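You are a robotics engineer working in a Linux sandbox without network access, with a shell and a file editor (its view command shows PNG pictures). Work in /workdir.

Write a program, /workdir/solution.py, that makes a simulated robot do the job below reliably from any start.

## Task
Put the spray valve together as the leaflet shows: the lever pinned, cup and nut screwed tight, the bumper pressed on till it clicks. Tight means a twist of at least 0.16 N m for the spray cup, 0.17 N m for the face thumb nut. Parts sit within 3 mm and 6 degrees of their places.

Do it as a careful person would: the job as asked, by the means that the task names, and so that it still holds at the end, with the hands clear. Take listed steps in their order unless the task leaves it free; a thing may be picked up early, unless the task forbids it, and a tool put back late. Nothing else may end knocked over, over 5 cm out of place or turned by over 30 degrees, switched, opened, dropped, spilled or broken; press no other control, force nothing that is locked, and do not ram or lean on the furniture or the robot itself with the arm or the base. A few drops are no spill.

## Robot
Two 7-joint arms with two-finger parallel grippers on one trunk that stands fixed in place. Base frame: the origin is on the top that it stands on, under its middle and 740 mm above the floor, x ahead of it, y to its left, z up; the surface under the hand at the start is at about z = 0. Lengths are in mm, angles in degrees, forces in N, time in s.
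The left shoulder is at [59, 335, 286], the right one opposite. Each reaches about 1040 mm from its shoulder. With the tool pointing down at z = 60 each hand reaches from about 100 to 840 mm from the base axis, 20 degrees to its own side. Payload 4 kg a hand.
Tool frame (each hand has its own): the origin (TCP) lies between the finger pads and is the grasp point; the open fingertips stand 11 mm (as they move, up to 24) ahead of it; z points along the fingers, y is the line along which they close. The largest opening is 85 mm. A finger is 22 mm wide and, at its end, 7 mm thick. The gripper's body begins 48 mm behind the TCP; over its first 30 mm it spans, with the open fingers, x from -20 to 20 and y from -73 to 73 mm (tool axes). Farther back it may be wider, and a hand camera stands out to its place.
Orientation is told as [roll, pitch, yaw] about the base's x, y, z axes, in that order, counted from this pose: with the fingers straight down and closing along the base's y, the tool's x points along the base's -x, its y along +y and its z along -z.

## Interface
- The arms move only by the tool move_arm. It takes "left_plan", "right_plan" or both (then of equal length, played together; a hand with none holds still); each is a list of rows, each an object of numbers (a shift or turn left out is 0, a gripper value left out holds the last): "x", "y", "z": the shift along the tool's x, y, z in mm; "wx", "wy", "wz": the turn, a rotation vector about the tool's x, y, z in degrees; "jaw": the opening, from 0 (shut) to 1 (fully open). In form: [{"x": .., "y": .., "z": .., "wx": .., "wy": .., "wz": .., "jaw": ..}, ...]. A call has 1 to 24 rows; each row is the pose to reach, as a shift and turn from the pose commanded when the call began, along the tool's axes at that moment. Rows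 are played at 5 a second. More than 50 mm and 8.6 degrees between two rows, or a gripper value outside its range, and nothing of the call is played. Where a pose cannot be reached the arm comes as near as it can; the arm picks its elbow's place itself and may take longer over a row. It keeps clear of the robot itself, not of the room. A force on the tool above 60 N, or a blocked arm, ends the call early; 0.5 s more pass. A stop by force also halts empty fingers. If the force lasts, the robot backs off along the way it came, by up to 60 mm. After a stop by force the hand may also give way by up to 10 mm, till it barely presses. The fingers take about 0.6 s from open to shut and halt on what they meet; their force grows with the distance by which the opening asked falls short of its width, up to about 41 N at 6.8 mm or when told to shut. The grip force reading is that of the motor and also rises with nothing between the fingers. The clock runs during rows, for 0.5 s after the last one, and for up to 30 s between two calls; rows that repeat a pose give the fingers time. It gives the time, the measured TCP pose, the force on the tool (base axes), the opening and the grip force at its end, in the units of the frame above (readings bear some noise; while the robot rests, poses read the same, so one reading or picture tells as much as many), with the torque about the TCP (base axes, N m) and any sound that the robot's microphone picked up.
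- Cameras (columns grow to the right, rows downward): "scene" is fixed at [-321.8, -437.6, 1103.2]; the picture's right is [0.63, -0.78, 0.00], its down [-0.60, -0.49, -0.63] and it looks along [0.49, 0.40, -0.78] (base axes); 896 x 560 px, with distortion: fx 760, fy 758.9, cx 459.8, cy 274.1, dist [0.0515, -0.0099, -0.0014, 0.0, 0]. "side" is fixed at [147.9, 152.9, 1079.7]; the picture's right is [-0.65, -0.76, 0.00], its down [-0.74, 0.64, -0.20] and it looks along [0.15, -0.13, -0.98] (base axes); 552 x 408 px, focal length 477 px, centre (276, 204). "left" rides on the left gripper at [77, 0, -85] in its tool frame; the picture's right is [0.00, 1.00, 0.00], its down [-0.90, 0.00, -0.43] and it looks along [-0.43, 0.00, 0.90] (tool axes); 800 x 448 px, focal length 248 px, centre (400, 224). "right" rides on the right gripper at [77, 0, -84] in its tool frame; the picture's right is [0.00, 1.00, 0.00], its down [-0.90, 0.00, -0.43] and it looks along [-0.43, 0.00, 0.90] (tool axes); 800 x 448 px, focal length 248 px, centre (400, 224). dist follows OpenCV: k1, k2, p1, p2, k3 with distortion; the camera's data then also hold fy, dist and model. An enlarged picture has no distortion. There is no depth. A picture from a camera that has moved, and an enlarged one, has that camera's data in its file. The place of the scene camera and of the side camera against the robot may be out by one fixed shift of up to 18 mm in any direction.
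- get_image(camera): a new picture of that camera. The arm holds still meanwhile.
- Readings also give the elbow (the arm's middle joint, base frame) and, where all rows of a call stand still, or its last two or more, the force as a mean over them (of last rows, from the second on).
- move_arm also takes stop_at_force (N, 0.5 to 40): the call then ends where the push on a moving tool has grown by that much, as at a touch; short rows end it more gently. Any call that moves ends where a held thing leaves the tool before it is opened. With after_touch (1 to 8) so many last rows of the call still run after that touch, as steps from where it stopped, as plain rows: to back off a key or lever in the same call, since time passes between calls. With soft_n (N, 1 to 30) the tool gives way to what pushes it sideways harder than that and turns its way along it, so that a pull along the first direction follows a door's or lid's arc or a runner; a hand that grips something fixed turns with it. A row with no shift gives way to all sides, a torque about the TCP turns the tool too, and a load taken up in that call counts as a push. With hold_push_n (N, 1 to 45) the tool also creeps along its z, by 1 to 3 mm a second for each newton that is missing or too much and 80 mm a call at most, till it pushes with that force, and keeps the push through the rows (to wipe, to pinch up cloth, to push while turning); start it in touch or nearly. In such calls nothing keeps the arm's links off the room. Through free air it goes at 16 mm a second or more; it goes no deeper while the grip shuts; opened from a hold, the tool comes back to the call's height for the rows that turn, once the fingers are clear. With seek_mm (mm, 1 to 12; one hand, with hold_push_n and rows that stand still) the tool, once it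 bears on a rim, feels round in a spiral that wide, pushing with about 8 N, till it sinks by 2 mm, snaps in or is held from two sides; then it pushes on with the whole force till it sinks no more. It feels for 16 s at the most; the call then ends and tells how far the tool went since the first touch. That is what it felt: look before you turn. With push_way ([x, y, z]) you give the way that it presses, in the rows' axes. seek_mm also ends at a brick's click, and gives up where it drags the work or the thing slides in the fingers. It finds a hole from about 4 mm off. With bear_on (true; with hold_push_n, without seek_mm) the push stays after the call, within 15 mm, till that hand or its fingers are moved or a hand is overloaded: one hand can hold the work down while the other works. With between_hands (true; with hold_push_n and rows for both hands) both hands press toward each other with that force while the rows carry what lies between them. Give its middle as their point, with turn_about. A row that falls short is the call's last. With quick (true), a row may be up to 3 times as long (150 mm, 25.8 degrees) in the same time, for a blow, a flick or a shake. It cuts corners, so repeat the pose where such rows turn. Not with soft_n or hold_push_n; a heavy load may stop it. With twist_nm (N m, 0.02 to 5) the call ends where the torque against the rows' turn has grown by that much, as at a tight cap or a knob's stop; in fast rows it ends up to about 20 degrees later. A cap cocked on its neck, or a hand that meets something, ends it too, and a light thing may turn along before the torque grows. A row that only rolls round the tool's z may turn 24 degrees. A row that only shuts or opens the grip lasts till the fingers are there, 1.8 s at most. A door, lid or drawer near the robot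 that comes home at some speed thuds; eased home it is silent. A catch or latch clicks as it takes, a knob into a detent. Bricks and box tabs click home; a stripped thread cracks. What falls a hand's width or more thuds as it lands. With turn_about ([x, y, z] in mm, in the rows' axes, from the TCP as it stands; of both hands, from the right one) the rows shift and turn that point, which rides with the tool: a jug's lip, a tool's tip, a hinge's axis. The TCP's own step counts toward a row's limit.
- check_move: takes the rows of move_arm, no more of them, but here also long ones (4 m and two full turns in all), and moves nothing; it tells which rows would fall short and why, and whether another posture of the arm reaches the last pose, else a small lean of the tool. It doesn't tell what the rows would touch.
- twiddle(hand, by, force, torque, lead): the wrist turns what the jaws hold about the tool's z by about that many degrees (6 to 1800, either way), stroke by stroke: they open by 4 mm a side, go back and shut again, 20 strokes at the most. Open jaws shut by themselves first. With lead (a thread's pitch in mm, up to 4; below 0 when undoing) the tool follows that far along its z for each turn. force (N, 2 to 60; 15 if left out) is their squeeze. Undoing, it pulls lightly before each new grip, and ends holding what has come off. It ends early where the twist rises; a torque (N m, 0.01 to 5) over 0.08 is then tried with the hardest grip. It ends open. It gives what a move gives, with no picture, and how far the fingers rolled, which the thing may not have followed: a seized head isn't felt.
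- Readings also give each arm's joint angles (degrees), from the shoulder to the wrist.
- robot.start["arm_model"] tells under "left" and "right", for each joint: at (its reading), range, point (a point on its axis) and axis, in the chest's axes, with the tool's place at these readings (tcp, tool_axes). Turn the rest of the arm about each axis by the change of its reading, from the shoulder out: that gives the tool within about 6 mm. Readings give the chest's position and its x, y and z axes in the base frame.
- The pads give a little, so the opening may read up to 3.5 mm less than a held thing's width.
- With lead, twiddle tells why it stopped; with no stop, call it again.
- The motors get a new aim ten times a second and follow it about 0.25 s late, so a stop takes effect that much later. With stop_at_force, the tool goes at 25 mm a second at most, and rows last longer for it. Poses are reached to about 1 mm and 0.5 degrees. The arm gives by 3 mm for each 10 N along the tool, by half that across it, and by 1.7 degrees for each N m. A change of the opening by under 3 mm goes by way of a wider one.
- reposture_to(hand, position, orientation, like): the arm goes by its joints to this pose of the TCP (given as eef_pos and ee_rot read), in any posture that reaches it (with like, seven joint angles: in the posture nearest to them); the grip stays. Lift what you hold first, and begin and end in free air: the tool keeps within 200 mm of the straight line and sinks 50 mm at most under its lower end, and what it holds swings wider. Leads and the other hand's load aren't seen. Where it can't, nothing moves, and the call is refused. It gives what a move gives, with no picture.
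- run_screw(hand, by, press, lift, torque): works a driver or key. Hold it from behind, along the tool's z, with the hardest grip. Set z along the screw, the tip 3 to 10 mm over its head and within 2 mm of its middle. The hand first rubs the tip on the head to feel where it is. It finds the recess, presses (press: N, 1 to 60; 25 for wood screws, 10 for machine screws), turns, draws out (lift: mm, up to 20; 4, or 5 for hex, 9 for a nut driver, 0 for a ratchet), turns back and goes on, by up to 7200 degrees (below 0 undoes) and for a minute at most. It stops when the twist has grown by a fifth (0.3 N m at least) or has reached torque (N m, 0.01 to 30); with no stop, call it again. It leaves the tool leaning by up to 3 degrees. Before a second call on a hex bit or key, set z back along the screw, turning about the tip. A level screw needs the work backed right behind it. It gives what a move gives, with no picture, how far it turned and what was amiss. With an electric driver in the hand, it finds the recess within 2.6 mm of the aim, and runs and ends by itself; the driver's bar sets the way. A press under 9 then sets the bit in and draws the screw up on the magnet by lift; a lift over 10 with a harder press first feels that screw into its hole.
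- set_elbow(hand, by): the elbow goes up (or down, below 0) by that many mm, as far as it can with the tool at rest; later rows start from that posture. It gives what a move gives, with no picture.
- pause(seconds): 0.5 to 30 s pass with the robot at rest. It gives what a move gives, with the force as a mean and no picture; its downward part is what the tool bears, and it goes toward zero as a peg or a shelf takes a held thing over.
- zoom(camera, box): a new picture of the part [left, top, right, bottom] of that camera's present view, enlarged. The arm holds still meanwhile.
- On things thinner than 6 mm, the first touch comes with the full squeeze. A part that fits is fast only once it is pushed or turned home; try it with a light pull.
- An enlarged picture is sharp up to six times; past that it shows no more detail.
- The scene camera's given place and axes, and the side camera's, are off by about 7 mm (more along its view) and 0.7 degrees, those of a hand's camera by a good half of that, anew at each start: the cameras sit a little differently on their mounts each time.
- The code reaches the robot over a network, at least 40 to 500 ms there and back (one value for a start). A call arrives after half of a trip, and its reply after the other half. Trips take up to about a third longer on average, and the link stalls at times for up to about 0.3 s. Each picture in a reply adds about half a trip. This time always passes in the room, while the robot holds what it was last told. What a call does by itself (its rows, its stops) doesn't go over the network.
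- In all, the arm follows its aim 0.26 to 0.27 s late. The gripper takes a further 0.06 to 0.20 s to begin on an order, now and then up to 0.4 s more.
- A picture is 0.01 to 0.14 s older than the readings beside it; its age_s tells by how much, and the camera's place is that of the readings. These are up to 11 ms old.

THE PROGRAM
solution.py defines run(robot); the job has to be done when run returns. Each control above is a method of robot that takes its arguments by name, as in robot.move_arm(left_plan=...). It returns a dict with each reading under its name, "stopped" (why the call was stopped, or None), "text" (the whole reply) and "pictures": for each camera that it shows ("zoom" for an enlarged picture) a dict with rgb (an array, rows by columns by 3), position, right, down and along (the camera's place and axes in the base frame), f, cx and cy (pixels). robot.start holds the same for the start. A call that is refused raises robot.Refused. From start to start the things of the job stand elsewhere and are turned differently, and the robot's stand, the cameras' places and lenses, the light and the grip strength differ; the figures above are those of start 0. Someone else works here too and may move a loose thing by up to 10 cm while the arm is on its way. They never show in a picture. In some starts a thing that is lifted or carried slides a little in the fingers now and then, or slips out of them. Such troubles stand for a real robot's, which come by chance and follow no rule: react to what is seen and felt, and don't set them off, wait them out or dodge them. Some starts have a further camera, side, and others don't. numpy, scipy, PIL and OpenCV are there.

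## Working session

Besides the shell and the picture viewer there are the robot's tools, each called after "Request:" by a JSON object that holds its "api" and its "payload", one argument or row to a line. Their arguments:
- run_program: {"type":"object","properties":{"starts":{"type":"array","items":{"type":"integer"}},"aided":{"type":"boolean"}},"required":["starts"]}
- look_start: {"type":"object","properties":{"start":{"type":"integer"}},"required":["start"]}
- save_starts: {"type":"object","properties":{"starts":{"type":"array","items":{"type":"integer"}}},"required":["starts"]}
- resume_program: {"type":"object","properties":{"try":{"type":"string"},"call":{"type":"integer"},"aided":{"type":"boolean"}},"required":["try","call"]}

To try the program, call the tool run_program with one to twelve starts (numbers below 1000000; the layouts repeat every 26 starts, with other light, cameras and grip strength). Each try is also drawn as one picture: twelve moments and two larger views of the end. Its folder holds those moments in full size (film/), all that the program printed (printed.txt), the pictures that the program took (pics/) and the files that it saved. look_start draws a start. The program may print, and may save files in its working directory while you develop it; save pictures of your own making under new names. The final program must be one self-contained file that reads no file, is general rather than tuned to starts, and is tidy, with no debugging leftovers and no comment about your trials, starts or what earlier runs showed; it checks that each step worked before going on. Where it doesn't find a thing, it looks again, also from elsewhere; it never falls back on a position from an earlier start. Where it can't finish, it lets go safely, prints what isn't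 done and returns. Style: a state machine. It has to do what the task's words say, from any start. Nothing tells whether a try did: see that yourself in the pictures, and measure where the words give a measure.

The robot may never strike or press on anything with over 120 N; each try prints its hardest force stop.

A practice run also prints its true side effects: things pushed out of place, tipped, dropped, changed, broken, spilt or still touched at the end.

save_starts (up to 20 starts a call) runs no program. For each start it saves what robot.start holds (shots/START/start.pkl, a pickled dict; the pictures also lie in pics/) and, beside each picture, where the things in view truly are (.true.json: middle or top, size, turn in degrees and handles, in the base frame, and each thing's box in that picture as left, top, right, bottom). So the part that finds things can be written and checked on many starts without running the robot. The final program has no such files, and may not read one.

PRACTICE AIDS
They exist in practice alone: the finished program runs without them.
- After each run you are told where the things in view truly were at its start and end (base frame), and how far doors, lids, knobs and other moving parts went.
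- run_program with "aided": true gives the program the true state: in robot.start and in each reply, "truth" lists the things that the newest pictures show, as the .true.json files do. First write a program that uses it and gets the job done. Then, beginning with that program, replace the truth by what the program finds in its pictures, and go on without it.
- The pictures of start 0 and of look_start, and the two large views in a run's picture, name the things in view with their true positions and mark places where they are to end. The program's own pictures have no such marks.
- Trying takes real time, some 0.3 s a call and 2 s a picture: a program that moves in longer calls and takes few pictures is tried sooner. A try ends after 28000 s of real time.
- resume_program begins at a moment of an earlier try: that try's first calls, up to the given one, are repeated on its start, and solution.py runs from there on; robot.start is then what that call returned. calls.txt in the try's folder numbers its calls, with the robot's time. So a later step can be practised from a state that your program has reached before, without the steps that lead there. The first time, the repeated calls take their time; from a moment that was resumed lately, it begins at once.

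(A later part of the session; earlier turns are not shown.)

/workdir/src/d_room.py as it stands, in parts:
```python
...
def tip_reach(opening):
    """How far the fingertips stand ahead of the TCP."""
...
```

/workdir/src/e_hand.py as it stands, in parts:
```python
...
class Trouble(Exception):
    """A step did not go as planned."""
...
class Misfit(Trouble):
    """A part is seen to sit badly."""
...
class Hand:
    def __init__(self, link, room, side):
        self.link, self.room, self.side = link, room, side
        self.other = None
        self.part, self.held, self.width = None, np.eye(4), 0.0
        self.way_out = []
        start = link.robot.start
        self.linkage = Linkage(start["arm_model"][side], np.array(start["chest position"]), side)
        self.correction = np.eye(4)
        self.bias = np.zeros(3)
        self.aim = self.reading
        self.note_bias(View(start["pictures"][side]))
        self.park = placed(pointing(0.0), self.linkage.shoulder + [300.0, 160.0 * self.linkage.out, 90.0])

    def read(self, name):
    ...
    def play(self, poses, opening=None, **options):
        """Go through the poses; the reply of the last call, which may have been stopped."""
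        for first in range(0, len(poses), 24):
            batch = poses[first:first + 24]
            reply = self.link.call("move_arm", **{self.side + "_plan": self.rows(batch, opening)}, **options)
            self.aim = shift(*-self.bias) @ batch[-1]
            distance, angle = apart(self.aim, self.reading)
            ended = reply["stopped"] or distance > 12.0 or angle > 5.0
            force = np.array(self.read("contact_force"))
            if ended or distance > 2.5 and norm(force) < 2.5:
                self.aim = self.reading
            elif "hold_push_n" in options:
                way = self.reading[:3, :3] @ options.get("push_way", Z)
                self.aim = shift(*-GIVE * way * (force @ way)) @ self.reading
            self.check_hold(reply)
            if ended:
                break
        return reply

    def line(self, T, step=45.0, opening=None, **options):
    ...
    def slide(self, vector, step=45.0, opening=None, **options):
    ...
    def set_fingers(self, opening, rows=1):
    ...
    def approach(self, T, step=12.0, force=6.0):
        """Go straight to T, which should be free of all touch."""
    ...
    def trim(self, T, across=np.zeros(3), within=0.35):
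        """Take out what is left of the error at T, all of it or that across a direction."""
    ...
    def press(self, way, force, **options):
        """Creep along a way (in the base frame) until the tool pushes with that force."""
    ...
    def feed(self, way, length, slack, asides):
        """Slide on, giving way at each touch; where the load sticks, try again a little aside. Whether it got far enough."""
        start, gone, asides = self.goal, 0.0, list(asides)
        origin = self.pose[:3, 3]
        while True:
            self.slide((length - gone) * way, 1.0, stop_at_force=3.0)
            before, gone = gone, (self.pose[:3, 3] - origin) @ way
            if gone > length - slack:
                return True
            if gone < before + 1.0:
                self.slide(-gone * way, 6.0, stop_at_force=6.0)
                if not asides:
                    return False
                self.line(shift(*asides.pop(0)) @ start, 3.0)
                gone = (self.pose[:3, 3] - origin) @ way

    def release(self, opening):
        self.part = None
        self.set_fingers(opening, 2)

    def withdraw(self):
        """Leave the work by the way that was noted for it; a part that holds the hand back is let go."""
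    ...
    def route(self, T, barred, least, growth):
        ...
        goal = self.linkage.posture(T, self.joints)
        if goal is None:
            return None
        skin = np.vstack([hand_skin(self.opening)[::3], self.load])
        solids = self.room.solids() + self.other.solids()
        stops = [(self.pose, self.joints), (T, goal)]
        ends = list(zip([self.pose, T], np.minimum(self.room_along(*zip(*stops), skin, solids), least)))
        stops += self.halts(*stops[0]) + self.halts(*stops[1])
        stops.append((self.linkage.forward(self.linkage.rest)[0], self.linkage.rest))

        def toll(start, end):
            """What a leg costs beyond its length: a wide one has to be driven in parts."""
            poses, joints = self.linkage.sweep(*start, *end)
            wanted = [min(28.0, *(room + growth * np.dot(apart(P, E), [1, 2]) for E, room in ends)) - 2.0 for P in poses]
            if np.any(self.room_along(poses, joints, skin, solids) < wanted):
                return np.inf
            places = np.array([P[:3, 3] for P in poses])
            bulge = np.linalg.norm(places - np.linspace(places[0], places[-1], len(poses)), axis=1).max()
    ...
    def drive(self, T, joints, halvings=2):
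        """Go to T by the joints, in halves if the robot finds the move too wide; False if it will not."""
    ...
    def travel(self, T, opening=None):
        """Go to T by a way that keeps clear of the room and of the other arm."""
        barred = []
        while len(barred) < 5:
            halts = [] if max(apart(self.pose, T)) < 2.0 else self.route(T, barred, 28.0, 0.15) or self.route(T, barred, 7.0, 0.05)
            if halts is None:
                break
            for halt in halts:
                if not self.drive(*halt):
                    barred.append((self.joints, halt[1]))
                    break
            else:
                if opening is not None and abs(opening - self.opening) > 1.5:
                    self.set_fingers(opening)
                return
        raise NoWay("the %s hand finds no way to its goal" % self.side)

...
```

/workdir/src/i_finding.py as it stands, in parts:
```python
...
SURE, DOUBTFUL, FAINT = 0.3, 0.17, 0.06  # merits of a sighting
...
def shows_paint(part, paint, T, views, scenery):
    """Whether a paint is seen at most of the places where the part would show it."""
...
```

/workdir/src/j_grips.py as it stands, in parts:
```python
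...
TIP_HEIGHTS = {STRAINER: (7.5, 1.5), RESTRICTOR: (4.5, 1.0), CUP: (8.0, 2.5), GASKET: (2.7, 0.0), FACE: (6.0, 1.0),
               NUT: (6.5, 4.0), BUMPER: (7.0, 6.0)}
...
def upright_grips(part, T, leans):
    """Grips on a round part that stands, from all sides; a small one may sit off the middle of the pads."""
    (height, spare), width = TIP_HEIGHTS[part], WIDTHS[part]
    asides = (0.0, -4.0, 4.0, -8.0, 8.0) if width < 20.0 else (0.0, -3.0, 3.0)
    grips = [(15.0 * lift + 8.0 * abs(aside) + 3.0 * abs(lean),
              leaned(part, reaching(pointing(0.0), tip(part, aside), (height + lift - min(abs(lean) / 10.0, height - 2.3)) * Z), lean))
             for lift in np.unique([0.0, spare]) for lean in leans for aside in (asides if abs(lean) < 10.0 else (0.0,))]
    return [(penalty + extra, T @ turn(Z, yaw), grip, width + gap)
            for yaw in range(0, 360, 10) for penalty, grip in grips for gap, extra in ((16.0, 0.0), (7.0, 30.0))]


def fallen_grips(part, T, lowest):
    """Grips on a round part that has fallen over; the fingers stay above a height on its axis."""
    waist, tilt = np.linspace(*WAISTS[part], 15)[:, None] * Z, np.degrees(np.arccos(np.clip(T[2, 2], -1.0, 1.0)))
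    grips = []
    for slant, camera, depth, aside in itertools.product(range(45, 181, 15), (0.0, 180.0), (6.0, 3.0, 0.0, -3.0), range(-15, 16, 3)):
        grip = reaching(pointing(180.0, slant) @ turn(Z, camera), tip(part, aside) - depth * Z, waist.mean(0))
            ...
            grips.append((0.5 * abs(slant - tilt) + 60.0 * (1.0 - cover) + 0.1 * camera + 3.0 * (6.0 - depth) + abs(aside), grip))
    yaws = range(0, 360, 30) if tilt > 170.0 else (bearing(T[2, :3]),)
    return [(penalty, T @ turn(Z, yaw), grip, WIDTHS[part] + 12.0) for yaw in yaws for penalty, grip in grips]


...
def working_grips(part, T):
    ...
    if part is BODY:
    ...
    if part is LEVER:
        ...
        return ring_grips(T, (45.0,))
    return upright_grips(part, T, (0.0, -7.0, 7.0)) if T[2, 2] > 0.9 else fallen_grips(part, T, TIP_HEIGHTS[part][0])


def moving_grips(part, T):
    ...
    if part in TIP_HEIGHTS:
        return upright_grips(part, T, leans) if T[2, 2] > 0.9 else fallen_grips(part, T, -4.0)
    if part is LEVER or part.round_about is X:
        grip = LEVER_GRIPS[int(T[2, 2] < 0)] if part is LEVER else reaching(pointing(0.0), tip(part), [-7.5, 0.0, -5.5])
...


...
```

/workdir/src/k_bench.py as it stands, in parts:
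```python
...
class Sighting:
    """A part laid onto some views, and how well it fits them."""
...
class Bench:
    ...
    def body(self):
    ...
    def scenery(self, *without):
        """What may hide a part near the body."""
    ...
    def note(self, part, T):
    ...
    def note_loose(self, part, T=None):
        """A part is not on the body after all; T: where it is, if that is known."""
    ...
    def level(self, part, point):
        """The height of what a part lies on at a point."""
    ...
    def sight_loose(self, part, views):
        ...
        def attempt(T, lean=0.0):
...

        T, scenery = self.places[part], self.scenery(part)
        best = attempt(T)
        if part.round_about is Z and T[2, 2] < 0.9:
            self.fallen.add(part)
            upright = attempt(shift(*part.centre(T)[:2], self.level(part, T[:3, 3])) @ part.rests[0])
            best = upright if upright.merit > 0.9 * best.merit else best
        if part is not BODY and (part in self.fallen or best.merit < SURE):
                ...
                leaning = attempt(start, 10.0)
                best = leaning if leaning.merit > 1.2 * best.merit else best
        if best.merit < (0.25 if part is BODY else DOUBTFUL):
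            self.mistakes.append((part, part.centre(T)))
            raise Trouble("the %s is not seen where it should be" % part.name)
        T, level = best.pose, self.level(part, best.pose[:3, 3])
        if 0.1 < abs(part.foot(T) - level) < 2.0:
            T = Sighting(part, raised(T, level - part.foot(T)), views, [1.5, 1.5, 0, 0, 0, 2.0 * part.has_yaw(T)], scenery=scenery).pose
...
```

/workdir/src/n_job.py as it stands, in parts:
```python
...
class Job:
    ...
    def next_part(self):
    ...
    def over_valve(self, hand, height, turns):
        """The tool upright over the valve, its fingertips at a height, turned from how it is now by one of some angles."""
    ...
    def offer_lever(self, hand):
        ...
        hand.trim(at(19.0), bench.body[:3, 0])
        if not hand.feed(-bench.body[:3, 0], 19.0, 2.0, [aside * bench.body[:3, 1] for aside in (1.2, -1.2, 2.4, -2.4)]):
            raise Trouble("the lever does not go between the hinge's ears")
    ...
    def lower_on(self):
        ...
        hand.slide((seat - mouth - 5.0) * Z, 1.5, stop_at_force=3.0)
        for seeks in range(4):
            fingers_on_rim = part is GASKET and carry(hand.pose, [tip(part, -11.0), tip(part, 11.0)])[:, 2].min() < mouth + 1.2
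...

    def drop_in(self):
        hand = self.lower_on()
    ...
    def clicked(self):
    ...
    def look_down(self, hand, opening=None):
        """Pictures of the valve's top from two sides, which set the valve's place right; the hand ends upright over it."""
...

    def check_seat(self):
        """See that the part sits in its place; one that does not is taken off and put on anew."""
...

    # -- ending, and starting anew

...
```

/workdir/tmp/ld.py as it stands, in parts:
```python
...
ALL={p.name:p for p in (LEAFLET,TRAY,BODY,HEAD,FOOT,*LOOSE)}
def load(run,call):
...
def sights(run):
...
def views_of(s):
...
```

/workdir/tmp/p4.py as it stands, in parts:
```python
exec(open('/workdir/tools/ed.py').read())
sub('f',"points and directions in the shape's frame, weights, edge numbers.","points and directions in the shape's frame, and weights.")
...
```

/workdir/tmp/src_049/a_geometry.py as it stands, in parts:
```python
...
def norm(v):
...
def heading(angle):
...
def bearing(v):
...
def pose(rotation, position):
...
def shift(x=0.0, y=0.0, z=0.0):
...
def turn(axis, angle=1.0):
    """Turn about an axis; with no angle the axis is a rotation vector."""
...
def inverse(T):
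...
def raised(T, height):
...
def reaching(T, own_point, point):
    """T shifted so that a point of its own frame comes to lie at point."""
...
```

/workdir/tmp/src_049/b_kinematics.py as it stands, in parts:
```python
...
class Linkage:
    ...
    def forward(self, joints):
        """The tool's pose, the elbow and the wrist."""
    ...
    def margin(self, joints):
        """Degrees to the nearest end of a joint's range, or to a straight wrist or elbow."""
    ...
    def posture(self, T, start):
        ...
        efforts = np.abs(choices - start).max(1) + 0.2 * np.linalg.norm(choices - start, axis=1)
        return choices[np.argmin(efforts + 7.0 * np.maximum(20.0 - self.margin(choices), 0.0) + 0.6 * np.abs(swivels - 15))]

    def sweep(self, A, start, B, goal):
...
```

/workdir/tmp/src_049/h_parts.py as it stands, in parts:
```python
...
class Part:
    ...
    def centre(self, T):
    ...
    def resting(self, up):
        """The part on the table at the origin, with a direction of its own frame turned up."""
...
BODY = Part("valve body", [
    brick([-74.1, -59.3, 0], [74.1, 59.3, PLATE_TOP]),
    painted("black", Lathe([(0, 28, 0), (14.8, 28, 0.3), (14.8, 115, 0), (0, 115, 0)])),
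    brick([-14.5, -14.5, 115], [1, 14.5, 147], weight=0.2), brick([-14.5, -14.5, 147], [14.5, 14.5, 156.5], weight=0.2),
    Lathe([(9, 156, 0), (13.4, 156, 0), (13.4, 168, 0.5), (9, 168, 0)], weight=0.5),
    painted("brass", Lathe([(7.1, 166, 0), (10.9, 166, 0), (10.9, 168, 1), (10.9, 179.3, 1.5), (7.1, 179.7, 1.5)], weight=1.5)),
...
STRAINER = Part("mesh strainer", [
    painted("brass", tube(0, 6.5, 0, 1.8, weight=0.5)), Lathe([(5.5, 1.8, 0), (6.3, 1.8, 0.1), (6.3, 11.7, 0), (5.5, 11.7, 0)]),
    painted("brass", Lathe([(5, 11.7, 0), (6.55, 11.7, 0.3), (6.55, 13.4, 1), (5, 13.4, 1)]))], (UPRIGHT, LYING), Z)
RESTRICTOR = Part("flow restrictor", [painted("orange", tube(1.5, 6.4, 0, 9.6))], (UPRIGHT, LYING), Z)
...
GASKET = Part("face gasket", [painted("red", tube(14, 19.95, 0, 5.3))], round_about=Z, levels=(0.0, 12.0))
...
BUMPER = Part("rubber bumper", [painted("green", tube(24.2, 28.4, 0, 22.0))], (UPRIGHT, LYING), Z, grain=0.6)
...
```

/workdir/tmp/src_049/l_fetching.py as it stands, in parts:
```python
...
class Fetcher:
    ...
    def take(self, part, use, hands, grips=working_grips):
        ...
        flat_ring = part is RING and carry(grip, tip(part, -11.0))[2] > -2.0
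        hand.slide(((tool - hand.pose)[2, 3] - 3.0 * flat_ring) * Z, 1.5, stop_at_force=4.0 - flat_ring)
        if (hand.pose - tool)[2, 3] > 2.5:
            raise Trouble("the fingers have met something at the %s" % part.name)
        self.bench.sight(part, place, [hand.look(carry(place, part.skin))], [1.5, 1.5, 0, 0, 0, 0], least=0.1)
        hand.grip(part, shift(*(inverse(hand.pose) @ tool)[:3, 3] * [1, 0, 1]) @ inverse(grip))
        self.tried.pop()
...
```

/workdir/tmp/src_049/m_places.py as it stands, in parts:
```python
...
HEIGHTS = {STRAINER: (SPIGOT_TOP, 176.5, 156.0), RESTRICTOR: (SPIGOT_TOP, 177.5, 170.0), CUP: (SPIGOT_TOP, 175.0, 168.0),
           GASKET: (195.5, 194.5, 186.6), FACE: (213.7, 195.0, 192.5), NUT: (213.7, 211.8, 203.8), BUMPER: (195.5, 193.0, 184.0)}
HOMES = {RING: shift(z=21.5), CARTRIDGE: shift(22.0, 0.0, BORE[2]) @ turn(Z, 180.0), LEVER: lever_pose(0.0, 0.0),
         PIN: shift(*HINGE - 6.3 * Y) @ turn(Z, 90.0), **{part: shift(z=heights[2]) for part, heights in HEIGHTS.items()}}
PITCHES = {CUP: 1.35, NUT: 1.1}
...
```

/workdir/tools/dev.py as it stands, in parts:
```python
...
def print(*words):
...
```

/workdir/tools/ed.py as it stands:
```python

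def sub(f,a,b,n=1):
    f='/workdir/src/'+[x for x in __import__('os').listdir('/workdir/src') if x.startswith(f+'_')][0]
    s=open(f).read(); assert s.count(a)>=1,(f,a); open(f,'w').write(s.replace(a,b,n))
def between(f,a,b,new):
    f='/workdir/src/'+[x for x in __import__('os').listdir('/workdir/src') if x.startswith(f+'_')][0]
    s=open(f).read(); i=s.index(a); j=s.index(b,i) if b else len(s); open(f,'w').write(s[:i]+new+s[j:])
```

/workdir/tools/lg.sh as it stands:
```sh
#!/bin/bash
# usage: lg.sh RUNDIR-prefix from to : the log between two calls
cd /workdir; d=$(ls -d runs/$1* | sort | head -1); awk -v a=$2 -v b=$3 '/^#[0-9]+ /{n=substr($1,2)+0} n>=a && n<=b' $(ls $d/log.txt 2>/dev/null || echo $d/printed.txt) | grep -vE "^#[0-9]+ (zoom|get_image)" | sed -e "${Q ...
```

```bash
cd /workdir; cat runs/05[0-3]*/log.txt | grep "^NOTE [a-z]* [0-9-]" | sort | awk '{a[$2]=a[$2] " " $3 "/" $4} END{for(k in a) print k,a[k]}'; sed -n 1,50p src/h_parts.py; sed -n 84,100p src/h_parts.py
```

```text
stra  0.5/0.4 0.6/-0.9 0.6/-1.4 0.6/-1.4 0.6/-1.8 0.9/2.1 1.3/-0.1
nut  0.0/-0.6 0.0/-1.1 0.1/-0.5 0.2/-0.1 0.2/-0.4
rest  0.1/-0.5 0.1/-1.2 0.3/-0.2 0.4/-0.5 0.5/-0.2 0.6/-0.4 0.6/0.1
bump  0.1/-0.9 0.2/-0.7 0.5/-1.0 0.6/-0.6 0.6/-0.6
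cup  0.0/-0.1 0.0/-0.2 0.0/-0.3 0.0/-0.3 0.0/-0.4 0.0/-0.5 0.0/-0.7
gask  0.2/-0.6 0.2/0.4 0.6/-0.3 0.6/0.1 0.8/0.1
face  0.2/-0.4 0.3/-0.7 0.4/-0.6 0.4/-1.4 1.2/-0.6


# ------------------------------------------------------------------- parts

class Part:
    """A thing to be found. rests: the ways it can lie, as turns of its frame; the first is the usual one."""

    def __init__(self, name, shape, rests=(np.eye(4),), round_about=None, levels=(0.0, 4.0), yaws=(-180.0, 180.0), grain=0.25):
        self.name, self.shape, self.round_about, self.levels, self.yaws = name, shape, round_about, levels, yaws
        self.outlines = [carry(piece.pose, piece.skin()) for piece in shape]
        self.skin, self.hulls = np.vstack(self.outlines), self.outlines
        self.low, self.high = self.skin.min(0), self.skin.max(0)
        self.middle = (self.low + self.high) / 2
        self.radius = float(np.linalg.norm(self.skin - self.middle, axis=1).max())
        self.grain = np.clip(self.radius / 110.0, grain, 0.6)
        self.rests = [raised(R, -self.foot(R)) for R in rests]

    def foot(self, T):
        return float(carry(T, self.skin)[:, 2].min())

    def centre(self, T):
        return carry(T, self.middle)

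    def has_yaw(self, T):
        """Whether turning it about the vertical changes its look."""
        return self.round_about is None or abs(T[2, :3] @ self.round_about) < 0.9

    def resting(self, up):
        """The part on the table at the origin, with a direction of its own frame turned up."""
        R = swing(up, Z)
        return shift(*-self.centre(R)[:2], -self.foot(R)) @ R

    def reversed(self, T):
        return T @ about(shift(*self.middle), UPSIDE_DOWN)

    def solids(self, T):
        if self.round_about is Z:
            return [post(T, outline[:, 0].max(), outline[:, 2].min(), outline[:, 2].max()) for outline in self.outlines]
        return [block(T, outline.min(0), outline.max(0)) for outline in self.outlines]


def bar(a, b, width, height, weight=1.0):
    a, b = np.array(a), np.array(b)
    aside = unit(b - a)[::-1] * [-1, 1] * width / 2
    return Prism([a - aside, b - aside, b + aside, a + aside], -height / 2, height / 2, weight=weight)


def sheet_lines(*lines):
    return Wire([carry(shift(z=5.0) @ turn(Y, 30.0), [(0, a, b), (0, c, d)]) for a, b, c, d in lines])

STRAINER = Part("mesh strainer", [
    painted("brass", tube(0, 6.5, 0, 1.8, weight=0.5)), Lathe([(5.5, 1.8, 0), (6.3, 1.8, 0.1), (6.3, 11.7, 0), (5.5, 11.7, 0)]),
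    painted("brass", Lathe([(5, 11.7, 0), (6.55, 11.7, 0.3), (6.55, 13.4, 1), (5, 13.4, 1)]))], (UPRIGHT, LYING), Z)
RESTRICTOR = Part("flow restrictor", [painted("orange", tube(1.5, 6.4, 0, 9.6))], (UPRIGHT, LYING), Z)
CUP = Part("spray cup", [
    Lathe([(11.5, 0, 0.5), (15, 0, 0.5), (15, 12.4, 0), (26.85, 12.4, 0.5), (26.85, 15.3, 1), (24, 15.3, 0), (24, 27.5, 1),
           (21.15, 27.5, 1), (21.15, 18.6, 0.4), (0, 18.6, 0), (0, 12, 0), (11.5, 12, 0)]),
    painted("brass", Lathe([(0, 18.6, 0), (2.9, 18.6, 0), (2.9, 44.9, 1), (2.1, 45.7, 1), (0, 45.7, 0)]))],
    (UPRIGHT, turn(Y, 103.0), turn(Y, 140.0)), Z)
GASKET = Part("face gasket", [painted("red", tube(14, 19.95, 0, 5.3))], round_about=Z, levels=(0.0, 12.0))
FACE = Part("spray face", [painted("white", Lathe([(3.4, 0, 1), (19.85, 0, 0.5), (19.85, 11.2, 1), (3.4, 11.2, 2.5)]))],
            (UPRIGHT, LYING), Z)
NUT = Part("face thumb nut", [painted("brass", Lathe([(3.3, 0, 1), (8, 0, 0.5), (8, 5.1, 0), (12, 5.1, 1), (12, 16, 1),
                                                      (3.3, 16, 1)]))], (UPRIGHT, LYING, turn(Y, 52.0), UPSIDE_DOWN), Z)
BUMPER = Part("rubber bumper", [painted("green", tube(24.2, 28.4, 0, 22.0))], (UPRIGHT, LYING), Z, grain=0.6)
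# The tops of these parts are dark on one circle and bright on another; their bottoms are bright on both.
MARKS = {FACE: (16.3, 12.0), STRAINER: (4.2, 5.7)}
```

```bash
cd /workdir; grep -n "^STATE.*gasket" runs/053_start8/log.txt | head -20; n=$(grep "^STATE drop_in face gasket" runs/053_start8/log.txt | head -1 | sed 's/.*call=\([0-9]*\).*/\1/'); W=160 tools/lg.sh 053_start8 $((n+18)) $((n+44)) | cut -c1-160
```

```text
629:STATE drop_in face gasket call=485 t=1260 real=1897 rest[0,0,175]/0 cup[0,0,191]/0
667:STATE check_seat face gasket call=513 t=1349 real=2003 cup[0,0,191]/0 gask[9,-1,199]/0
675:STATE recover face gasket call=517 t=1354 real=2015 rest[0,0,175]/0 cup[0,0,191]/0
678:STATE survey face gasket call=519 t=1368 real=2025 rest[0,0,175]/0 cup[0,0,191]/0
749:STATE check_seat face gasket call=583 t=1520 real=2237 cup[0,0,191]/0 gask[9,-1,199]/0
759:STATE recover face gasket call=589 t=1542 real=2263 rest[0,0,175]/0 cup[0,0,191]/0
762:STATE survey face gasket call=591 t=1557 real=2276 rest[0,0,175]/0 cup[0,0,191]/0
832:STATE check_seat face gasket call=655 t=1708 real=2499 cup[0,0,191]/0 gask[9,-1,199]/0
841:STATE recover face gasket call=660 t=1724 real=2526 rest[0,0,175]/0 cup[0,0,191]/0
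843:STATE survey face gasket call=661 t=1734 real=2537 rest[0,0,175]/0 cup[0,0,191]/0
913:STATE check_seat face gasket call=725 t=1883 real=2768 cup[0,0,191]/0 gask[9,-1,199]/0
923:STATE recover face gasket call=731 t=1905 real=2794 rest[0,0,175]/0 cup[0,0,191]/0
926:STATE survey face gasket call=733 t=1920 real=2804 rest[0,0,175]/0 cup[0,0,191]/0
996:STATE check_seat face gasket call=797 t=2070 real=3014 cup[0,0,191]/0 gask[9,-1,199]/0
1005:STATE recover face gasket call=802 t=2086 real=3030 rest[0,0,175]/0 cup[0,0,191]/0
1007:STATE survey face gasket call=803 t=2094 real=3037 rest[0,0,175]/0 cup[0,0,191]/0
1077:STATE check_seat face gasket call=867 t=2242 real=3264 cup[0,0,191]/0 gask[9,-1,199]/0
1087:STATE recover face gasket call=873 t=2263 real=3290 rest[0,0,175]/0 cup[0,0,191]/0
1090:STATE survey face gasket call=875 t=2278 real=3302 rest[0,0,175]/0 cup[0,0,191]/0
1160:STATE check_seat face gasket call=939 t=2422 real=3531 cup[0,0,191]/0 gask[9,-1,199]/0
  SEE gasket [502, 503] sp=[1,1,1,1,2,1] sup=0.28 merit=0.21 moved=[0.5,0.5,0.2]/[0.8,-0.5,0] err=[1.1,0.9,-1.8] tilt=6
  SEE gasket [502, 503] sp=[5,1,5,2,6,2] sup=0.48 merit=0.46 moved=[-0.5,-0.2,2.1]/[4.9,0,-0.1] err=[0.1,0.2,0.1] tilt=6
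#504 rp l  p=[361.1,489.5,376.0] r=[0,0,180] F=[0.1,-0.6,0] w=68.2 t=1317
#505 mv r3  p=[360.4,33.5,253.4] r=[5,0,30] F=[-0.4,0.9,1.6] w=40.6 t=1319
#506 mv r6 sf3.0 p=[360.6,32.7,222.1] r=[5,0,30] F=[0.4,-0.3,0.1] w=40.6 t=1321
#507 mv r1  p=[361.1,33.6,221.9] r=[5,0,30] F=[0.2,-0.5,0] w=40.6 t=1322
#508 mv r1  p=[361.1,33.6,221.9] r=[5,0,30] F=[0.4,-0.1,-0.4] w=40.6 t=1323
#509 mv r1  p=[360.8,33.7,220.8] r=[5,0,30] F=[0.2,0.3,-0.2] w=40.6 t=1324
#510 mv r10 sf3.0 p=[360.5,33.7,220.3] r=[5,0,30] F=[-0.7,-0.1,0.6] w=40.6 t=1326 STOP: row 4 force
#511 mv r5 hold_push=6.0 push_way=[0,-0.1,1.0] seek_mm=3.0 p=[369.5,32.8,218.1] r=[5,0,30] F=[-1.3,1.0,5.6] w=40.6 t=1344
    TEXT: the right tool went since the first touch: [8.8, -0.8, -1.8]
#512 mv r2  p=[369.8,32.5,218.1] r=[5,0,30] F=[0.2,-0.9,-0.2] w=48.0 t=1346
#513 mv r4 sf8.0 p=[359.7,32.3,282.0] r=[4,0,30] F=[0.3,0,-0.5] w=48.0 t=1349
STATE check_seat face gasket call=513 t=1349 real=2003 cup[0,0,191]/0 gask[9,-1,199]/0
#514 rp r  p=[414.9,66.8,292.7] r=[0,0,30] F=[0.1,0.3,0.1] w=48.0 t=1351
#516 rp r  p=[358.9,33.9,257.0] r=[0,0,30] F=[0.2,0.1,-0.3] w=48.0 t=1354
  SEE cup [515, 517] sp=[4,4,2,0,0,0] sup=0.46 merit=0.37 moved=[0.1,0.1,-0.1]/[0,0,0] err=[0.9,0.8,-0.3] tilt=0
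  SEE gasket [515, 517] sp=[1,1,4,0,0,0] sup=0.19 merit=0.00 moved=[-0.4,0.2,3.7]/[0,0,0] err=[-8.4,1.9,-5.2] tilt=0
In check_seat: the face gasket is not seen where it should be
STATE recover face gasket call=517 t=1354 real=2015 rest[0,0,175]/0 cup[0,0,191]/0
#518 rp r  p=[358.7,33.6,299.9] r=[0,0,30] F=[0.3,0.6,-0.1] w=48.0 t=1361
#519 rp r  p=[358.6,-491.3,375.2] r=[0,0,180] F=[0.1,0.6,0.6] w=48.0 t=1368
STATE survey face gasket call=519 t=1368 real=2025 rest[0,0,175]/0 cup[0,0,191]/0
#520 rp l  p=[300.6,229.3,469.6] r=[0,0,0] F=[-0.4,-0.7,-0.6] w=68.2 t=1375
#526 rp r  p=[298.8,-230.7,469.7] r=[0,0,0] F=[-0.3,0.6,-0.1] w=48.0 t=1385
```

```bash
cd /workdir; cp -r src tmp/src_053; cat > /tmp/p.py <<'E'
exec(open('/workdir/tools/ed.py').read())
# posture: never pick one beyond the limits while another will do
sub('b','''        return choices[np.argmin(efforts + 7.0 * np.maximum(20.0 - self.margin(choices), 0.0) + 0.6 * np.abs(swivels - 15))]
''','''        margins = self.margin(choices)
        return choices[np.argmin(efforts + 7.0 * np.maximum(20.0 - margins, 0.0) + 400.0 * (margins < 3.0) + 0.6 * np.abs(swivels - 15))]
''')
# trail
sub('e','''        self.way_out = []
        start =''','''        self.way_out, self.trail = [], collections.deque(maxlen=4)
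        start =''')
sub('e','''        stops.append((self.linkage.forward(self.linkage.rest)[0], self.linkage.rest))
''','''        stops += [(self.linkage.forward(self.linkage.rest)[0], self.linkage.rest), *self.trail]
''')
sub('e','''            for halt in halts:
                if not self.drive(*halt):
''','''            for halt in halts:
                self.trail.append((self.pose, self.joints))
                if not self.drive(*halt):
''')
# finger-only calls
sub('e','if ended or distance > 2.5 and norm(force) < 2.5:','if ended or opening is None and distance > 2.5 and norm(force) < 2.5:')
# feed
between('e','        start, gone, asides = self.goal, 0.0, list(asides)','    def release(self','''        start, origin, gone, asides = self.goal, self.pose, 0.0, list(asides)
        while True:
            self.slide((length - gone) * way, 1.0, stop_at_force=3.0)
            before, gone = gone, (self.pose - origin)[:3, 3] @ way
            if gone > length - slack:
                return True
            if gone < before + 1.0:
                self.slide(-gone * way, 6.0, stop_at_force=6.0)
                if not asides:
                    return False
                aside = shift(*asides.pop(0))
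                self.line(aside @ start, 3.0)
                self.trim(aside @ origin, way, 0.3)
                gone = (self.pose - origin)[:3, 3] @ way

''')
sub('n','for aside in (1.2, -1.2, 2.4, -2.4)]','for aside in (1.0, -1.0, 2.0, -2.0, 3.0, -3.0)]')
# take
sub('l','''        hand.slide(((tool - hand.pose)[2, 3] - 3.0 * flat_ring) * Z, 1.5, stop_at_force=4.0 - flat_ring)
''','''        touched = hand.slide(((tool - hand.pose)[2, 3] - 3.0 * flat_ring) * Z, 1.5, stop_at_force=4.0 - flat_ring)["stopped"]
''')
sub('l','''        hand.grip(part, shift(''','''        if not (touched or flat_ring):
            hand.trim(tool, within=0.7)
        hand.grip(part, shift(''')
# grips for leaning parts
sub('j','''    return [(penalty + extra, T @ turn(Z, yaw), grip, width + gap)
            for yaw in range(0, 360, 10) for penalty, grip in grips for gap, extra in ((16.0, 0.0), (7.0, 30.0))]
''','''    places = [place for place in (T @ turn(Z, yaw) for yaw in range(0, 360, 10)) if place[2, 2] > 0.5 and abs(place[2, 1]) < 0.2]
    return [(penalty + extra, place, grip, width + gap)
            for place in places for penalty, grip in grips for gap, extra in ((16.0, 0.0), (7.0, 30.0))]
''')
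sub('j','''"""Grips on a round part that stands, from all sides; a small one may sit off the middle of the pads."""''','''"""Grips on a round part that stands or leans, with the fingers level; a small one may sit off the middle of the pads."""''')
sub('j','''    yaws = range(0, 360, 30) if tilt > 170.0 else (bearing(T[2, :3]),)
''','''    yaws = range(0, 360, 30) if tilt > 170.0 else [bearing(T[2, :3])] * int(tilt > 25.0)
''')
sub('j','''    return upright_grips(part, T, (0.0, -7.0, 7.0)) if T[2, 2] > 0.9 else fallen_grips(part, T, TIP_HEIGHTS[part][0])
''','''    return upright_grips(part, T, (0.0, -7.0, 7.0)) + fallen_grips(part, T, TIP_HEIGHTS[part][0])
''')
sub('j','''        return upright_grips(part, T, leans) if T[2, 2] > 0.9 else fallen_grips(part, T, -4.0)
''','''        return upright_grips(part, T, leans) + fallen_grips(part, T, -4.0)
''')
E
python /tmp/p.py; sed -n '/^def fallen_grips/,/^def lying/p' src/j_grips.py; grep -n "^SURE\|^DOUBT\|^FAINT\|SURE, " src/*.py | head; sed -n '/^def shows_paint/,/^class/p' src/i_finding.py;  grep -n "^STATE\|^In " runs/053_start1/log.txt | tail -32 | cut -c1-140
```

```text
def fallen_grips(part, T, lowest):
    """Grips on a round part that has fallen over; the fingers stay above a height on its axis."""
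    waist, tilt = np.linspace(*WAISTS[part], 15)[:, None] * Z, np.degrees(np.arccos(np.clip(T[2, 2], -1.0, 1.0)))
    grips = []
    for slant, camera, depth, aside in itertools.product(range(45, 181, 15), (0.0, 180.0), (6.0, 3.0, 0.0, -3.0), range(-15, 16, 3)):
        grip = reaching(pointing(180.0, slant) @ turn(Z, camera), tip(part, aside) - depth * Z, waist.mean(0))
        x, _, z = (carry(inverse(grip), waist) - tip(part)).T
        cover = np.mean((np.abs(x) < 10.5) & (z < -0.5))
        clear = carry(grip, [tip(part, -11.0), tip(part, 11.0)])[:, 2].min() >= lowest
        if clear and cover > 0.3 and abs(slant - tilt) < 50.0:
            grips.append((0.5 * abs(slant - tilt) + 60.0 * (1.0 - cover) + 0.1 * camera + 3.0 * (6.0 - depth) + abs(aside), grip))
    yaws = range(0, 360, 30) if tilt > 170.0 else [bearing(T[2, :3])] * int(tilt > 25.0)
    return [(penalty, T @ turn(Z, yaw), grip, WIDTHS[part] + 12.0) for yaw in yaws for penalty, grip in grips]


def lying_grips(part, T, grips, lifts):
src/i_finding.py:6:SURE, DOUBTFUL, FAINT = 0.3, 0.17, 0.06  # merits of a sighting
def shows_paint(part, paint, T, views, scenery):
    """Whether a paint is seen at most of the places where the part would show it."""
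    shares = []
    for view in views:
        points, paints, _ = surface(part, T, view.eye)
        points = points[(paints == PAINTS.index(paint)) & ~hidden(points, view.eye, scenery)]
        shares += list(sample(view.paints[PAINTS.index(paint)], view.project(points)))
    return sum(shares) >= 0.45 * len(shares)


def seems_reversed(part, T, views):
    """Whether the dark marks of a part's top are missing there, or are seen at its bottom."""
    votes = 0.0
    for view in views:
        facing = unit(view.eye - part.centre(T)) @ T[:3, 2]
        circles = [carry(T, [radius * heading(a) + (facing > 0) * part.high[2] * Z for a in range(0, 360, 4)]) for radius in MARKS[part]]
        shades = [sample(view.rgb.max(2), view.project(circle)) for circle in circles]
        votes += facing ** 3 * np.clip(0.75 - np.percentile(shades[0], 25) / max(np.percentile(shades, 75), 1.0), -0.2, 0.2)
    return votes < 0.0


class Chart:
594:STATE check_seat spray cup call=452 t=1160 real=1796 rest[-1,1,175]/0 cup[0,0,191]/0
602:STATE drop_in face gasket call=456 t=1164 real=1808 rest[-1,1,175]/0 cup[0,0,191]/0
623:In drop_in: the face gasket has left the fingers
624:STATE recover face gasket call=470 t=1209 real=1856 rest[-1,1,175]/0 cup[0,0,191]/0
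627:STATE survey face gasket call=472 t=1224 real=1865 rest[-1,1,175]/0 cup[0,0,191]/0
674:STATE drop_in face gasket call=515 t=1311 real=1983 rest[-1,1,175]/0 cup[0,0,191]/0
685:In drop_in: the face gasket is not seen where it should be
686:STATE recover face gasket call=521 t=1330 real=2003 rest[-1,1,175]/0 cup[0,0,191]/0
689:STATE survey face gasket call=523 t=1344 real=2013 rest[-1,1,175]/0 cup[0,0,191]/0
720:STATE drop_in face gasket call=551 t=1402 real=2105 rest[-1,1,175]/0 cup[0,0,191]/0
730:In drop_in: the face gasket is not seen where it should be
731:STATE recover face gasket call=556 t=1418 real=2128 rest[-1,1,175]/0 cup[0,0,191]/0
734:STATE survey face gasket call=558 t=1434 real=2143 rest[-1,1,175]/0 cup[0,0,191]/0
781:STATE drop_in face gasket call=601 t=1518 real=2269 rest[-1,1,175]/0 cup[0,0,191]/0
791:In drop_in: the face gasket is not seen where it should be
792:STATE recover face gasket call=606 t=1534 real=2292 rest[-1,1,175]/0 cup[0,0,191]/0
795:STATE survey face gasket call=608 t=1551 real=2308 rest[-1,1,175]/0 cup[0,0,191]/0
876:STATE drop_in face gasket call=683 t=1717 real=2550 rest[-1,1,175]/0 cup[0,0,191]/0
887:In drop_in: the face gasket is not seen where it should be
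888:STATE recover face gasket call=689 t=1739 real=2586 rest[-1,1,175]/0 cup[0,0,191]/0
890:STATE survey face gasket call=690 t=1753 real=2599 rest[-1,1,175]/0 cup[0,0,191]/0
969:STATE check_seat face gasket call=763 t=1913 real=2821 cup[0,0,191]/0 gask[15,96,15]/139
977:In check_seat: the face gasket is not seen where it should be
978:STATE recover face gasket call=768 t=1929 real=2843 rest[-1,1,175]/0 cup[0,0,191]/0
981:STATE survey face gasket call=770 t=1942 real=2854 rest[-1,1,175]/0 cup[0,0,191]/0
1057:STATE drop_in face gasket call=840 t=2093 real=3060 rest[-1,1,175]/0 cup[0,0,191]/0
1068:In drop_in: the face gasket is not seen where it should be
1069:STATE recover face gasket call=846 t=2112 real=3084 rest[-1,1,175]/0 cup[0,0,191]/0
1072:STATE survey face gasket call=848 t=2124 real=3097 rest[-1,1,175]/0 cup[0,0,191]/0
1123:STATE drop_in face gasket call=895 t=2226 real=3254 rest[-1,1,175]/0 cup[0,0,191]/0
1133:In drop_in: the face gasket is not seen where it should be
1134:STATE finish face gasket call=900 t=2244 real=3281 rest[-1,1,175]/0 cup[0,0,191]/0
```

```bash
cd /workdir; cat > /tmp/p.py <<'E'
exec(open('/workdir/tools/ed.py').read())
sub('j','''    grips = []
    for slant, camera''','''    if tilt < 25.0:
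        return []
    grips = []
    for slant, camera''')
sub('j','[bearing(T[2, :3])] * int(tilt > 25.0)','(bearing(T[2, :3]),)')
sub('k','''                best = leaning if leaning.merit > 1.2 * best.merit else best
''','''                best = leaning if leaning.merit > 1.2 * best.merit else best
        if part.round_about is Z and best.merit < SURE:
            starts = [floor @ part.resting(heading(way) * slope + Z) for slope in (0.4, 1.1) for way in range(0, 360, 45)]
            leaning = attempt(max((attempt(start, 12.0) for start in starts), key=lambda sighting: sighting.merit).pose, 6.0)
            best = leaning if leaning.merit > 1.4 * best.merit else best
''')
sub('k','''        best = attempt(T)
''','''        best, floor = attempt(T), shift(*part.centre(T)[:2], self.level(part, T[:3, 3]))
''')
sub('k','''            upright = attempt(shift(*part.centre(T)[:2], self.level(part, T[:3, 3])) @ part.rests[0])
''','''            upright = attempt(floor @ part.rests[0])
''')
between('n','        for seeks in range(4):','    def drop_in(self):','''        # The gasket is held too shallowly to feel for the bore with it; it is let go where it touches.
        for seeks in range(4):
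            if part is GASKET or (hand.pose @ hand.held)[2, 3] < entered:
                return hand
            if seeks < 3:
                hand.press(-Z, 6.0, seek_mm=3.0)
        raise Trouble("the %s does not go into its place" % part.name)

''')
between('n','    def check_seat(self):','    # -- ending, and starting anew','''    def sight_on_top(self, part, views):
        """The pose of a part that was put on from above: in its place, or else astray on the valve's top."""
        (mouth, _, seat), home, scenery = HEIGHTS[part], self.bench.body @ HOMES[part], self.bench.scenery(part)
        best = Sighting(part, raised(home, 1.0), views, [1, 1, 4, 0, 0, 0], scenery=scenery)
        if shows_paint(part, "brass", best.pose, views, scenery) if part is STRAINER else best.merit > 0.13 and part is not GASKET:
            return best.pose
        for place in [0.5 * (mouth - seat) * Z, *(6.0 * heading(way) + (mouth - seat) * Z for way in range(0, 360, 60))]:
            astray = Sighting(part, shift(*place) @ home, views, [4, 4, 3, 12, 12, 0], scenery=scenery)
            best = astray if astray.merit > 1.15 * best.merit else best
        if best.merit < DOUBTFUL or part is STRAINER and best.pose[2, 3] < seat + 10.0:
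            self.bench.note_loose(part)
            raise Trouble("the %s is not seen on the valve" % part.name)
        return best.pose

    def check_seat(self):
        """See that the part sits in its place; one that does not is taken off and put on anew."""
        part = self.part
        seen = self.sight_on_top(part, self.look_down(self.worker))
        aside, rise = norm(self.offset(part, seen)[:2]), seen[2, 3] - HEIGHTS[part][2]
        print("NOTE %s %.1f %.1f" % (part.name.split()[-1][:4], aside, rise))
        if aside < 2.5 and rise < (6.0 if part in (STRAINER, RESTRICTOR) else 2.5) and (part is not BUMPER or self.clicked()):
            return self.next_part()
        if part is GASKET and self.troubles[part] % 4 < 3:
            self.nudge(self.worker, seen)
        elif part not in PITCHES:
            self.bench.note_loose(part, seen)
        raise Misfit("the %s does not sit in its place" % part.name)

    def nudge(self, hand, seen):
        """Push a gasket that has stayed on the cup's rim into the bore, by shutting the fingers round the valve's axis."""
        rim, offset = self.bench.body[:3, 3] + HEIGHTS[GASKET][0] * Z, (seen - self.bench.body)[:3, 3] * [1, 1, 0]
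        along = bearing(offset - 20.0 * seen[:3, 2]) - bearing(hand.pose[:3, 0])
        above = self.over_valve(hand, rim[2] + 30.0, (along + 90.0, along - 90.0))
        openings = np.arange(39.5, 55.0 + 2.0 * norm(offset), 4.0)[::-1]
        tools = [reaching(above, tip_reach(opening) * Z, rim + 2.0 * Z) for opening in openings]
        hand.travel(above, openings[0])
        hand.way_out = [above]
        hand.approach(tools[0], 6.0, 3.0)
        hand.trim(tools[0])
        for tool, opening in zip(tools[1:], openings[1:]):
            hand.line(tool, opening=opening)
        hand.set_fingers(openings[0])
        hand.withdraw()

''')
E
python /tmp/p.py; grep -n "def reaching" -A5 src/a_geometry.py;  grep -n "def swing" -A6 src/a_geometry.py; tools/mk.sh >/dev/null; cd tmp; cat > t1.py <<'E'
exec(open('ld.py').read())
import time
for d in sorted(glob.glob('../runs/053_*')):
    run=os.path.basename(d); log=open(d+'/log.txt').read()
    S=sights(run)
    seen=0
    for m in re.finditer(r'STATE check_seat (.*?) call=(\d+)',log):
        part=ALL[m[1]]; call=int(m[2])
        s=next((s for s in S if s['part']==part.name and s['views'][-1][0]>call),None)
        if s is None or s['views'][-1][0]>call+10: continue
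        if part is GASKET:
            seen+=1
            if seen>2: continue
        if part not in (GASKET,STRAINER): print(run,call,part.name,'%.2f'%s['merit']); continue
        job=load(run,call); job.bench.note(BODY,raised(s['start'],-1)@inverse(HOMES[part]))
        vs=views_of(s); t=time.time()
        try:
            T=job.sight_on_top(part,vs); print(run,call,part.name,'%.2f'%s['merit'],job.offset(part,T),'tilt %.0f'%np.degrees(np.arccos(min(1,T[2,2]))),s['truth'] and s['truth']['centre'],'%.0fs'%(time.time()-t))
        except Trouble as e: print(run,call,part.name,'%.2f'%s['merit'],e)
E
python t1.py | grep -v SEE | sort -k3,4 -s
```

```text
104:def reaching(T, own_point, point):
105-    """T shifted so that a point of its own frame comes to lie at point."""
106-    return placed(T, np.asarray(point, float) - T[:3, :3] @ np.asarray(own_point, float))
107-
108-
109-def about(frame, T):
65:def swing(a, b):
66-    """The least turn that takes direction a to direction b."""
67-    axis = np.cross(a, b)
68-    if norm(axis) < 1e-9:
69-        axis = np.cross(a, X if abs(a[0]) < 0.9 else Y)
70-    return turn(unit(axis), angle_between(a, b))
71-
053_start1 763 face gasket 0.00 the face gasket is not seen on the valve
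053_start10 419 face gasket 0.58 [-0.2 -0.8  0.3] tilt 0 [341.0, 59.0, 190.0] 16s
053_start11 391 face gasket 0.58 [ 0.3 -0.5  0.1] tilt 0 [340.0, 37.0, 190.0] 15s
053_start33 425 face gasket 0.52 [ 0.2 -0.1 -0.1] tilt 0 [298.0, 0.0, 190.0] 16s
053_start4 366 face gasket 0.59 [-0.4  0.5  0.4] tilt 0 [303.0, 137.0, 190.0] 17s
053_start5 755 face gasket 0.44 [0.4 0.2 0. ] tilt 0 [340.0, -1.0, 190.0] 17s
053_start8 513 face gasket 0.00 [ 9.1 -0.7  9.2] tilt 0 [368.0, 33.0, 199.0] 21s
053_start8 583 face gasket 0.00 [ 9.2 -0.7  9.2] tilt 0 [368.0, 33.0, 199.0] 18s
053_start10 504 face thumb nut 0.55
053_start11 467 face thumb nut 0.51
053_start33 508 face thumb nut 0.60
053_start4 439 face thumb nut 0.57
053_start5 866 face thumb nut 0.61
053_start1 404 flow restrictor 0.56
053_start10 283 flow restrictor 0.55
053_start11 275 flow restrictor 0.51
053_start33 333 flow restrictor 0.69
053_start4 272 flow restrictor 0.67
053_start5 608 flow restrictor 0.32
053_start8 418 flow restrictor 0.68
053_start1 276 mesh strainer 0.07 [0.4 0.4 0.2] tilt 0 [301.0, -34.0, 163.0] 1s
053_start1 368 mesh strainer 0.27 [-0.4 -0.3  0.8] tilt 0 [301.0, -34.0, 163.0] 1s
053_start10 256 mesh strainer 0.36 [ 0.6  0.1 -1.6] tilt 0 [341.0, 60.0, 163.0] 1s
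053_start11 245 mesh strainer 0.20 [-0.7  1.1  0.1] tilt 0 [339.0, 38.0, 163.0] 1s
053_start33 306 mesh strainer 0.19 [ 0.  -0.9  1.2] tilt 0 [298.0, 0.0, 163.0] 1s
053_start4 240 mesh strainer 0.30 [-0.3 -0.6 -0.4] tilt 0 [304.0, 136.0, 163.0] 1s
053_start5 576 mesh strainer 0.23 [ 0.6  0.2 -0.9] tilt 0 [340.0, -1.0, 163.0] 1s
053_start8 299 mesh strainer 0.12 [-0.7  0.5 -0.1] tilt 0 [359.0, 34.0, 163.0] 1s
053_start8 385 mesh strainer 0.27 [-0.5  0.3 -1. ] tilt 0 [359.0, 34.0, 163.0] 1s
053_start10 537 rubber bumper 0.55
053_start11 504 rubber bumper 0.52
053_start33 546 rubber bumper 0.51
053_start4 469 rubber bumper 0.54
053_start5 899 rubber bumper 0.53
053_start1 452 spray cup 0.67
053_start10 327 spray cup 0.60
053_start11 363 spray cup 0.60
053_start33 394 spray cup 0.61
053_start4 336 spray cup 0.63
053_start5 700 spray cup 0.62
053_start8 481 spray cup 0.62
053_start10 453 spray face 0.59
053_start11 422 spray face 0.52
053_start33 457 spray face 0.56
053_start4 392 spray face 0.59
053_start5 788 spray face 0.54
```

```bash
cd /workdir; cat > /tmp/p.py <<'E'
exec(open('/workdir/tools/ed.py').read())
sub('n','if part is STRAINER else best.merit > 0.13 and part is not GASKET:','if part is STRAINER else best.merit > 0.4:')
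E
python /tmp/p.py; cat tools/mk.sh; tools/mk.sh "job.part in (FACE, RESTRICTOR)" runs/053_start8/state_513.pkl,runs/053_start1/state_472.pkl,runs/053_start28/state_247.pkl; python tools/lint.py
```

```text
#!/bin/bash
# usage: [EXP=file] mk.sh [stop expression] [resume pickle] [state] -> solution.py made of src + dev
cd /workdir; cat src/[a-z]_*.py tools/dev.py $EXP > solution.py; python -m py_compile solution.py
python -c "import json,sys; a=sys.argv[1:]+['']*3; json.dump({'stop':a[0],'resume':a[1] and '/workdir/'+a[1],'state':a[2]},open('/workdir/tmp/conf.json','w'))" "$@"
undefined set()
unused defs []
unused names [] unused attrs set() unused imports set()
unknown attrs set()
unused local edges {'eye'}
unused local edges {'eye'}
long lines []
```

Request:
{"api": "resume_program", "payload": {
  "try": "053_start8",
  "call": 513,
  "aided": true
}}

```text
start 8: the program ran to its end; ended at 2553 s after 492 calls; force stops 0; side effects: none; picture: runs/054_start8/film.png
truly, at the start (base frame, mm): spray valve body middle [495.0, 14.0, 90.0], turned -95.0 degrees; hold-open ring middle [420.0, 315.0, 15.0], turned -90.0 degrees; valve cartridge middle [299.0, 198.0, 19.0], turned 0.0 degrees; squeeze lever middle [358.0, -306.0, 20.0], turned -91.0 degrees; pivot pin middle [306.0, 305.0, 18.0], turned -90.0 degrees; mesh strainer middle [196.0, 165.0, 7.0], turned -151.0 degrees; flow restrictor middle [522.0, 298.0, 9.0], turned -98.0 degrees; face gasket middle [379.0, -416.0, 15.0], turned -91.0 degrees; spray face middle [526.0, -184.0, 6.0], turned -10.0 degrees; spray cup middle [291.0, -170.0, 23.0], turned -19.0 degrees; face thumb nut middle [352.0, -100.0, 8.0], turned 0.0 degrees; rubber bumper middle [302.0, -4.0, 11.0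], turned 23.0 degrees; grey parts tray middle [390.0, 255.0, 9.0], turned -90.0 degrees; spray valve leaflet middle [675.0, -40.0, 133.0], turned -90.0 degrees; grey parts tray middle [389.0, -362.0, 7.0], turned -91.0 degrees
truly, at the end (base frame, mm): spray valve body middle [359.0, 36.0, 90.0], turned 0.0 degrees; hold-open ring middle [360.0, 13.0, 22.0], turned -58.0 degrees; valve cartridge middle [381.0, 36.0, 130.0], turned -158.0 degrees; squeeze lever middle [507.0, 100.0, 14.0], turned -90.0 degrees; pivot pin middle [461.0, 48.0, 8.0], turned 62.0 degrees; mesh strainer middle [359.0, 36.0, 163.0], turned -176.0 degrees; flow restrictor middle [359.0, 36.0, 175.0], turned 144.0 degrees; face gasket middle [359.0, 36.0, 164.0], turned 117.0 degrees; spray face middle [526.0, -184.0, 6.0], turned -10.0 degrees; spray cup middle [312.0, 221.0, 27.0], turned -89.0 degrees; face thumb nut middle [352.0, -100.0, 8.0], turned 0.0 degrees; rubber bumper middle [185.0, -91.0, 11.0], turned -7.0 degrees; red tape gun middle [298.0, 660.0, 29.0], turned 0.0 degrees; grey parts tray middle [389.0, -361.0, 7.0], turned -91.0 degrees; grey parts tray middle [390.0, 258.0, 9.0], turned -90.0 degrees
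Not done: hold-open ring, face gasket, spray face, face thum
```

Request:
{"api": "resume_program", "payload": {
  "try": "053_start1",
  "call": 472,
  "aided": true
}}

```text
start 1: the program ran to its end; ended at 1503 s after 87 calls; force stops 0; side effects: none; picture: runs/055_start1/film.png
truly, at the start (base frame, mm): spray valve body middle [236.0, -71.0, 90.0], turned 107.0 degrees; hold-open ring middle [341.0, 254.0, 15.0], turned -92.0 degrees; valve cartridge middle [217.0, 141.0, 19.0], turned -2.0 degrees; squeeze lever middle [308.0, -329.0, 20.0], turned -90.0 degrees; pivot pin middle [227.0, 248.0, 18.0], turned -92.0 degrees; mesh strainer middle [295.0, 397.0, 7.0], turned -78.0 degrees; flow restrictor middle [215.0, 309.0, 9.0], turned 96.0 degrees; face gasket middle [330.0, -440.0, 15.0], turned -90.0 degrees; spray face middle [196.0, -229.0, 6.0], turned 64.0 degrees; spray cup middle [460.0, -189.0, 23.0], turned 109.0 degrees; face thumb nut middle [476.0, -498.0, 12.0], turned 169.0 degrees; rubber bumper middle [420.0, -52.0, 11.0], turned 62.0 degrees; spray valve leaflet middle [625.0, -90.0, 133.0], turned -90.0 degrees; grey parts tray middle [309.0, 195.0, 9.0], turned -92.0 degrees; grey parts tray middle [340.0, -385.0, 7.0], turned -90.0 degrees
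truly, at the end (base frame, mm): spray valve body middle [302.0, -34.0, 90.0], turned 2.0 degrees; hold-open ring middle [300.0, -31.0, 22.0], turned -54.0 degrees; valve cartridge middle [324.0, -33.0, 130.0], turned -179.0 degrees; squeeze lever middle [395.0, 43.0, 14.0], turned -92.0 degrees; pivot pin middle [364.0, -68.0, 27.0], turned 77.0 degrees; mesh strainer middle [301.0, -35.0, 163.0], turned -78.0 degrees; face gasket middle [301.0, -35.0, 190.0], turned -21.0 degrees; spray face middle [196.0, -229.0, 6.0], turned 64.0 degrees; spray cup middle [302.0, -34.0, 191.0], turned -166.0 degrees; face thumb nut middle [476.0, -498.0, 12.0], turned 169.0 degrees; rubber bumper middle [420.0, -52.0, 11.0], turned 62.0 degrees; grey parts tray middle [309.0, 195.0, 9.0], turned -92.0 degrees; spray valve leaflet middle [625.0, -90.0, 133.0], turned -90.0 degrees; red tape gun middle [248.0, 610.0, 29.0], turned 0.0 degrees; grey parts tray middle [340.0, -385.0, 7.0], turned -90.0 degrees
truly, parts that move: brown carton back wall turns from 90 (shut) to 0 (open) degrees: 178 at the start, 178 to 178 on the way, 178 at the end; brown carton back top flap turns from 90 (shut) to 0 (open) degrees: 0 at the start, 0 to 0 on the way, 0 at the end
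Not done: hold-open ring, spray face, face thumb nut, rubber
```

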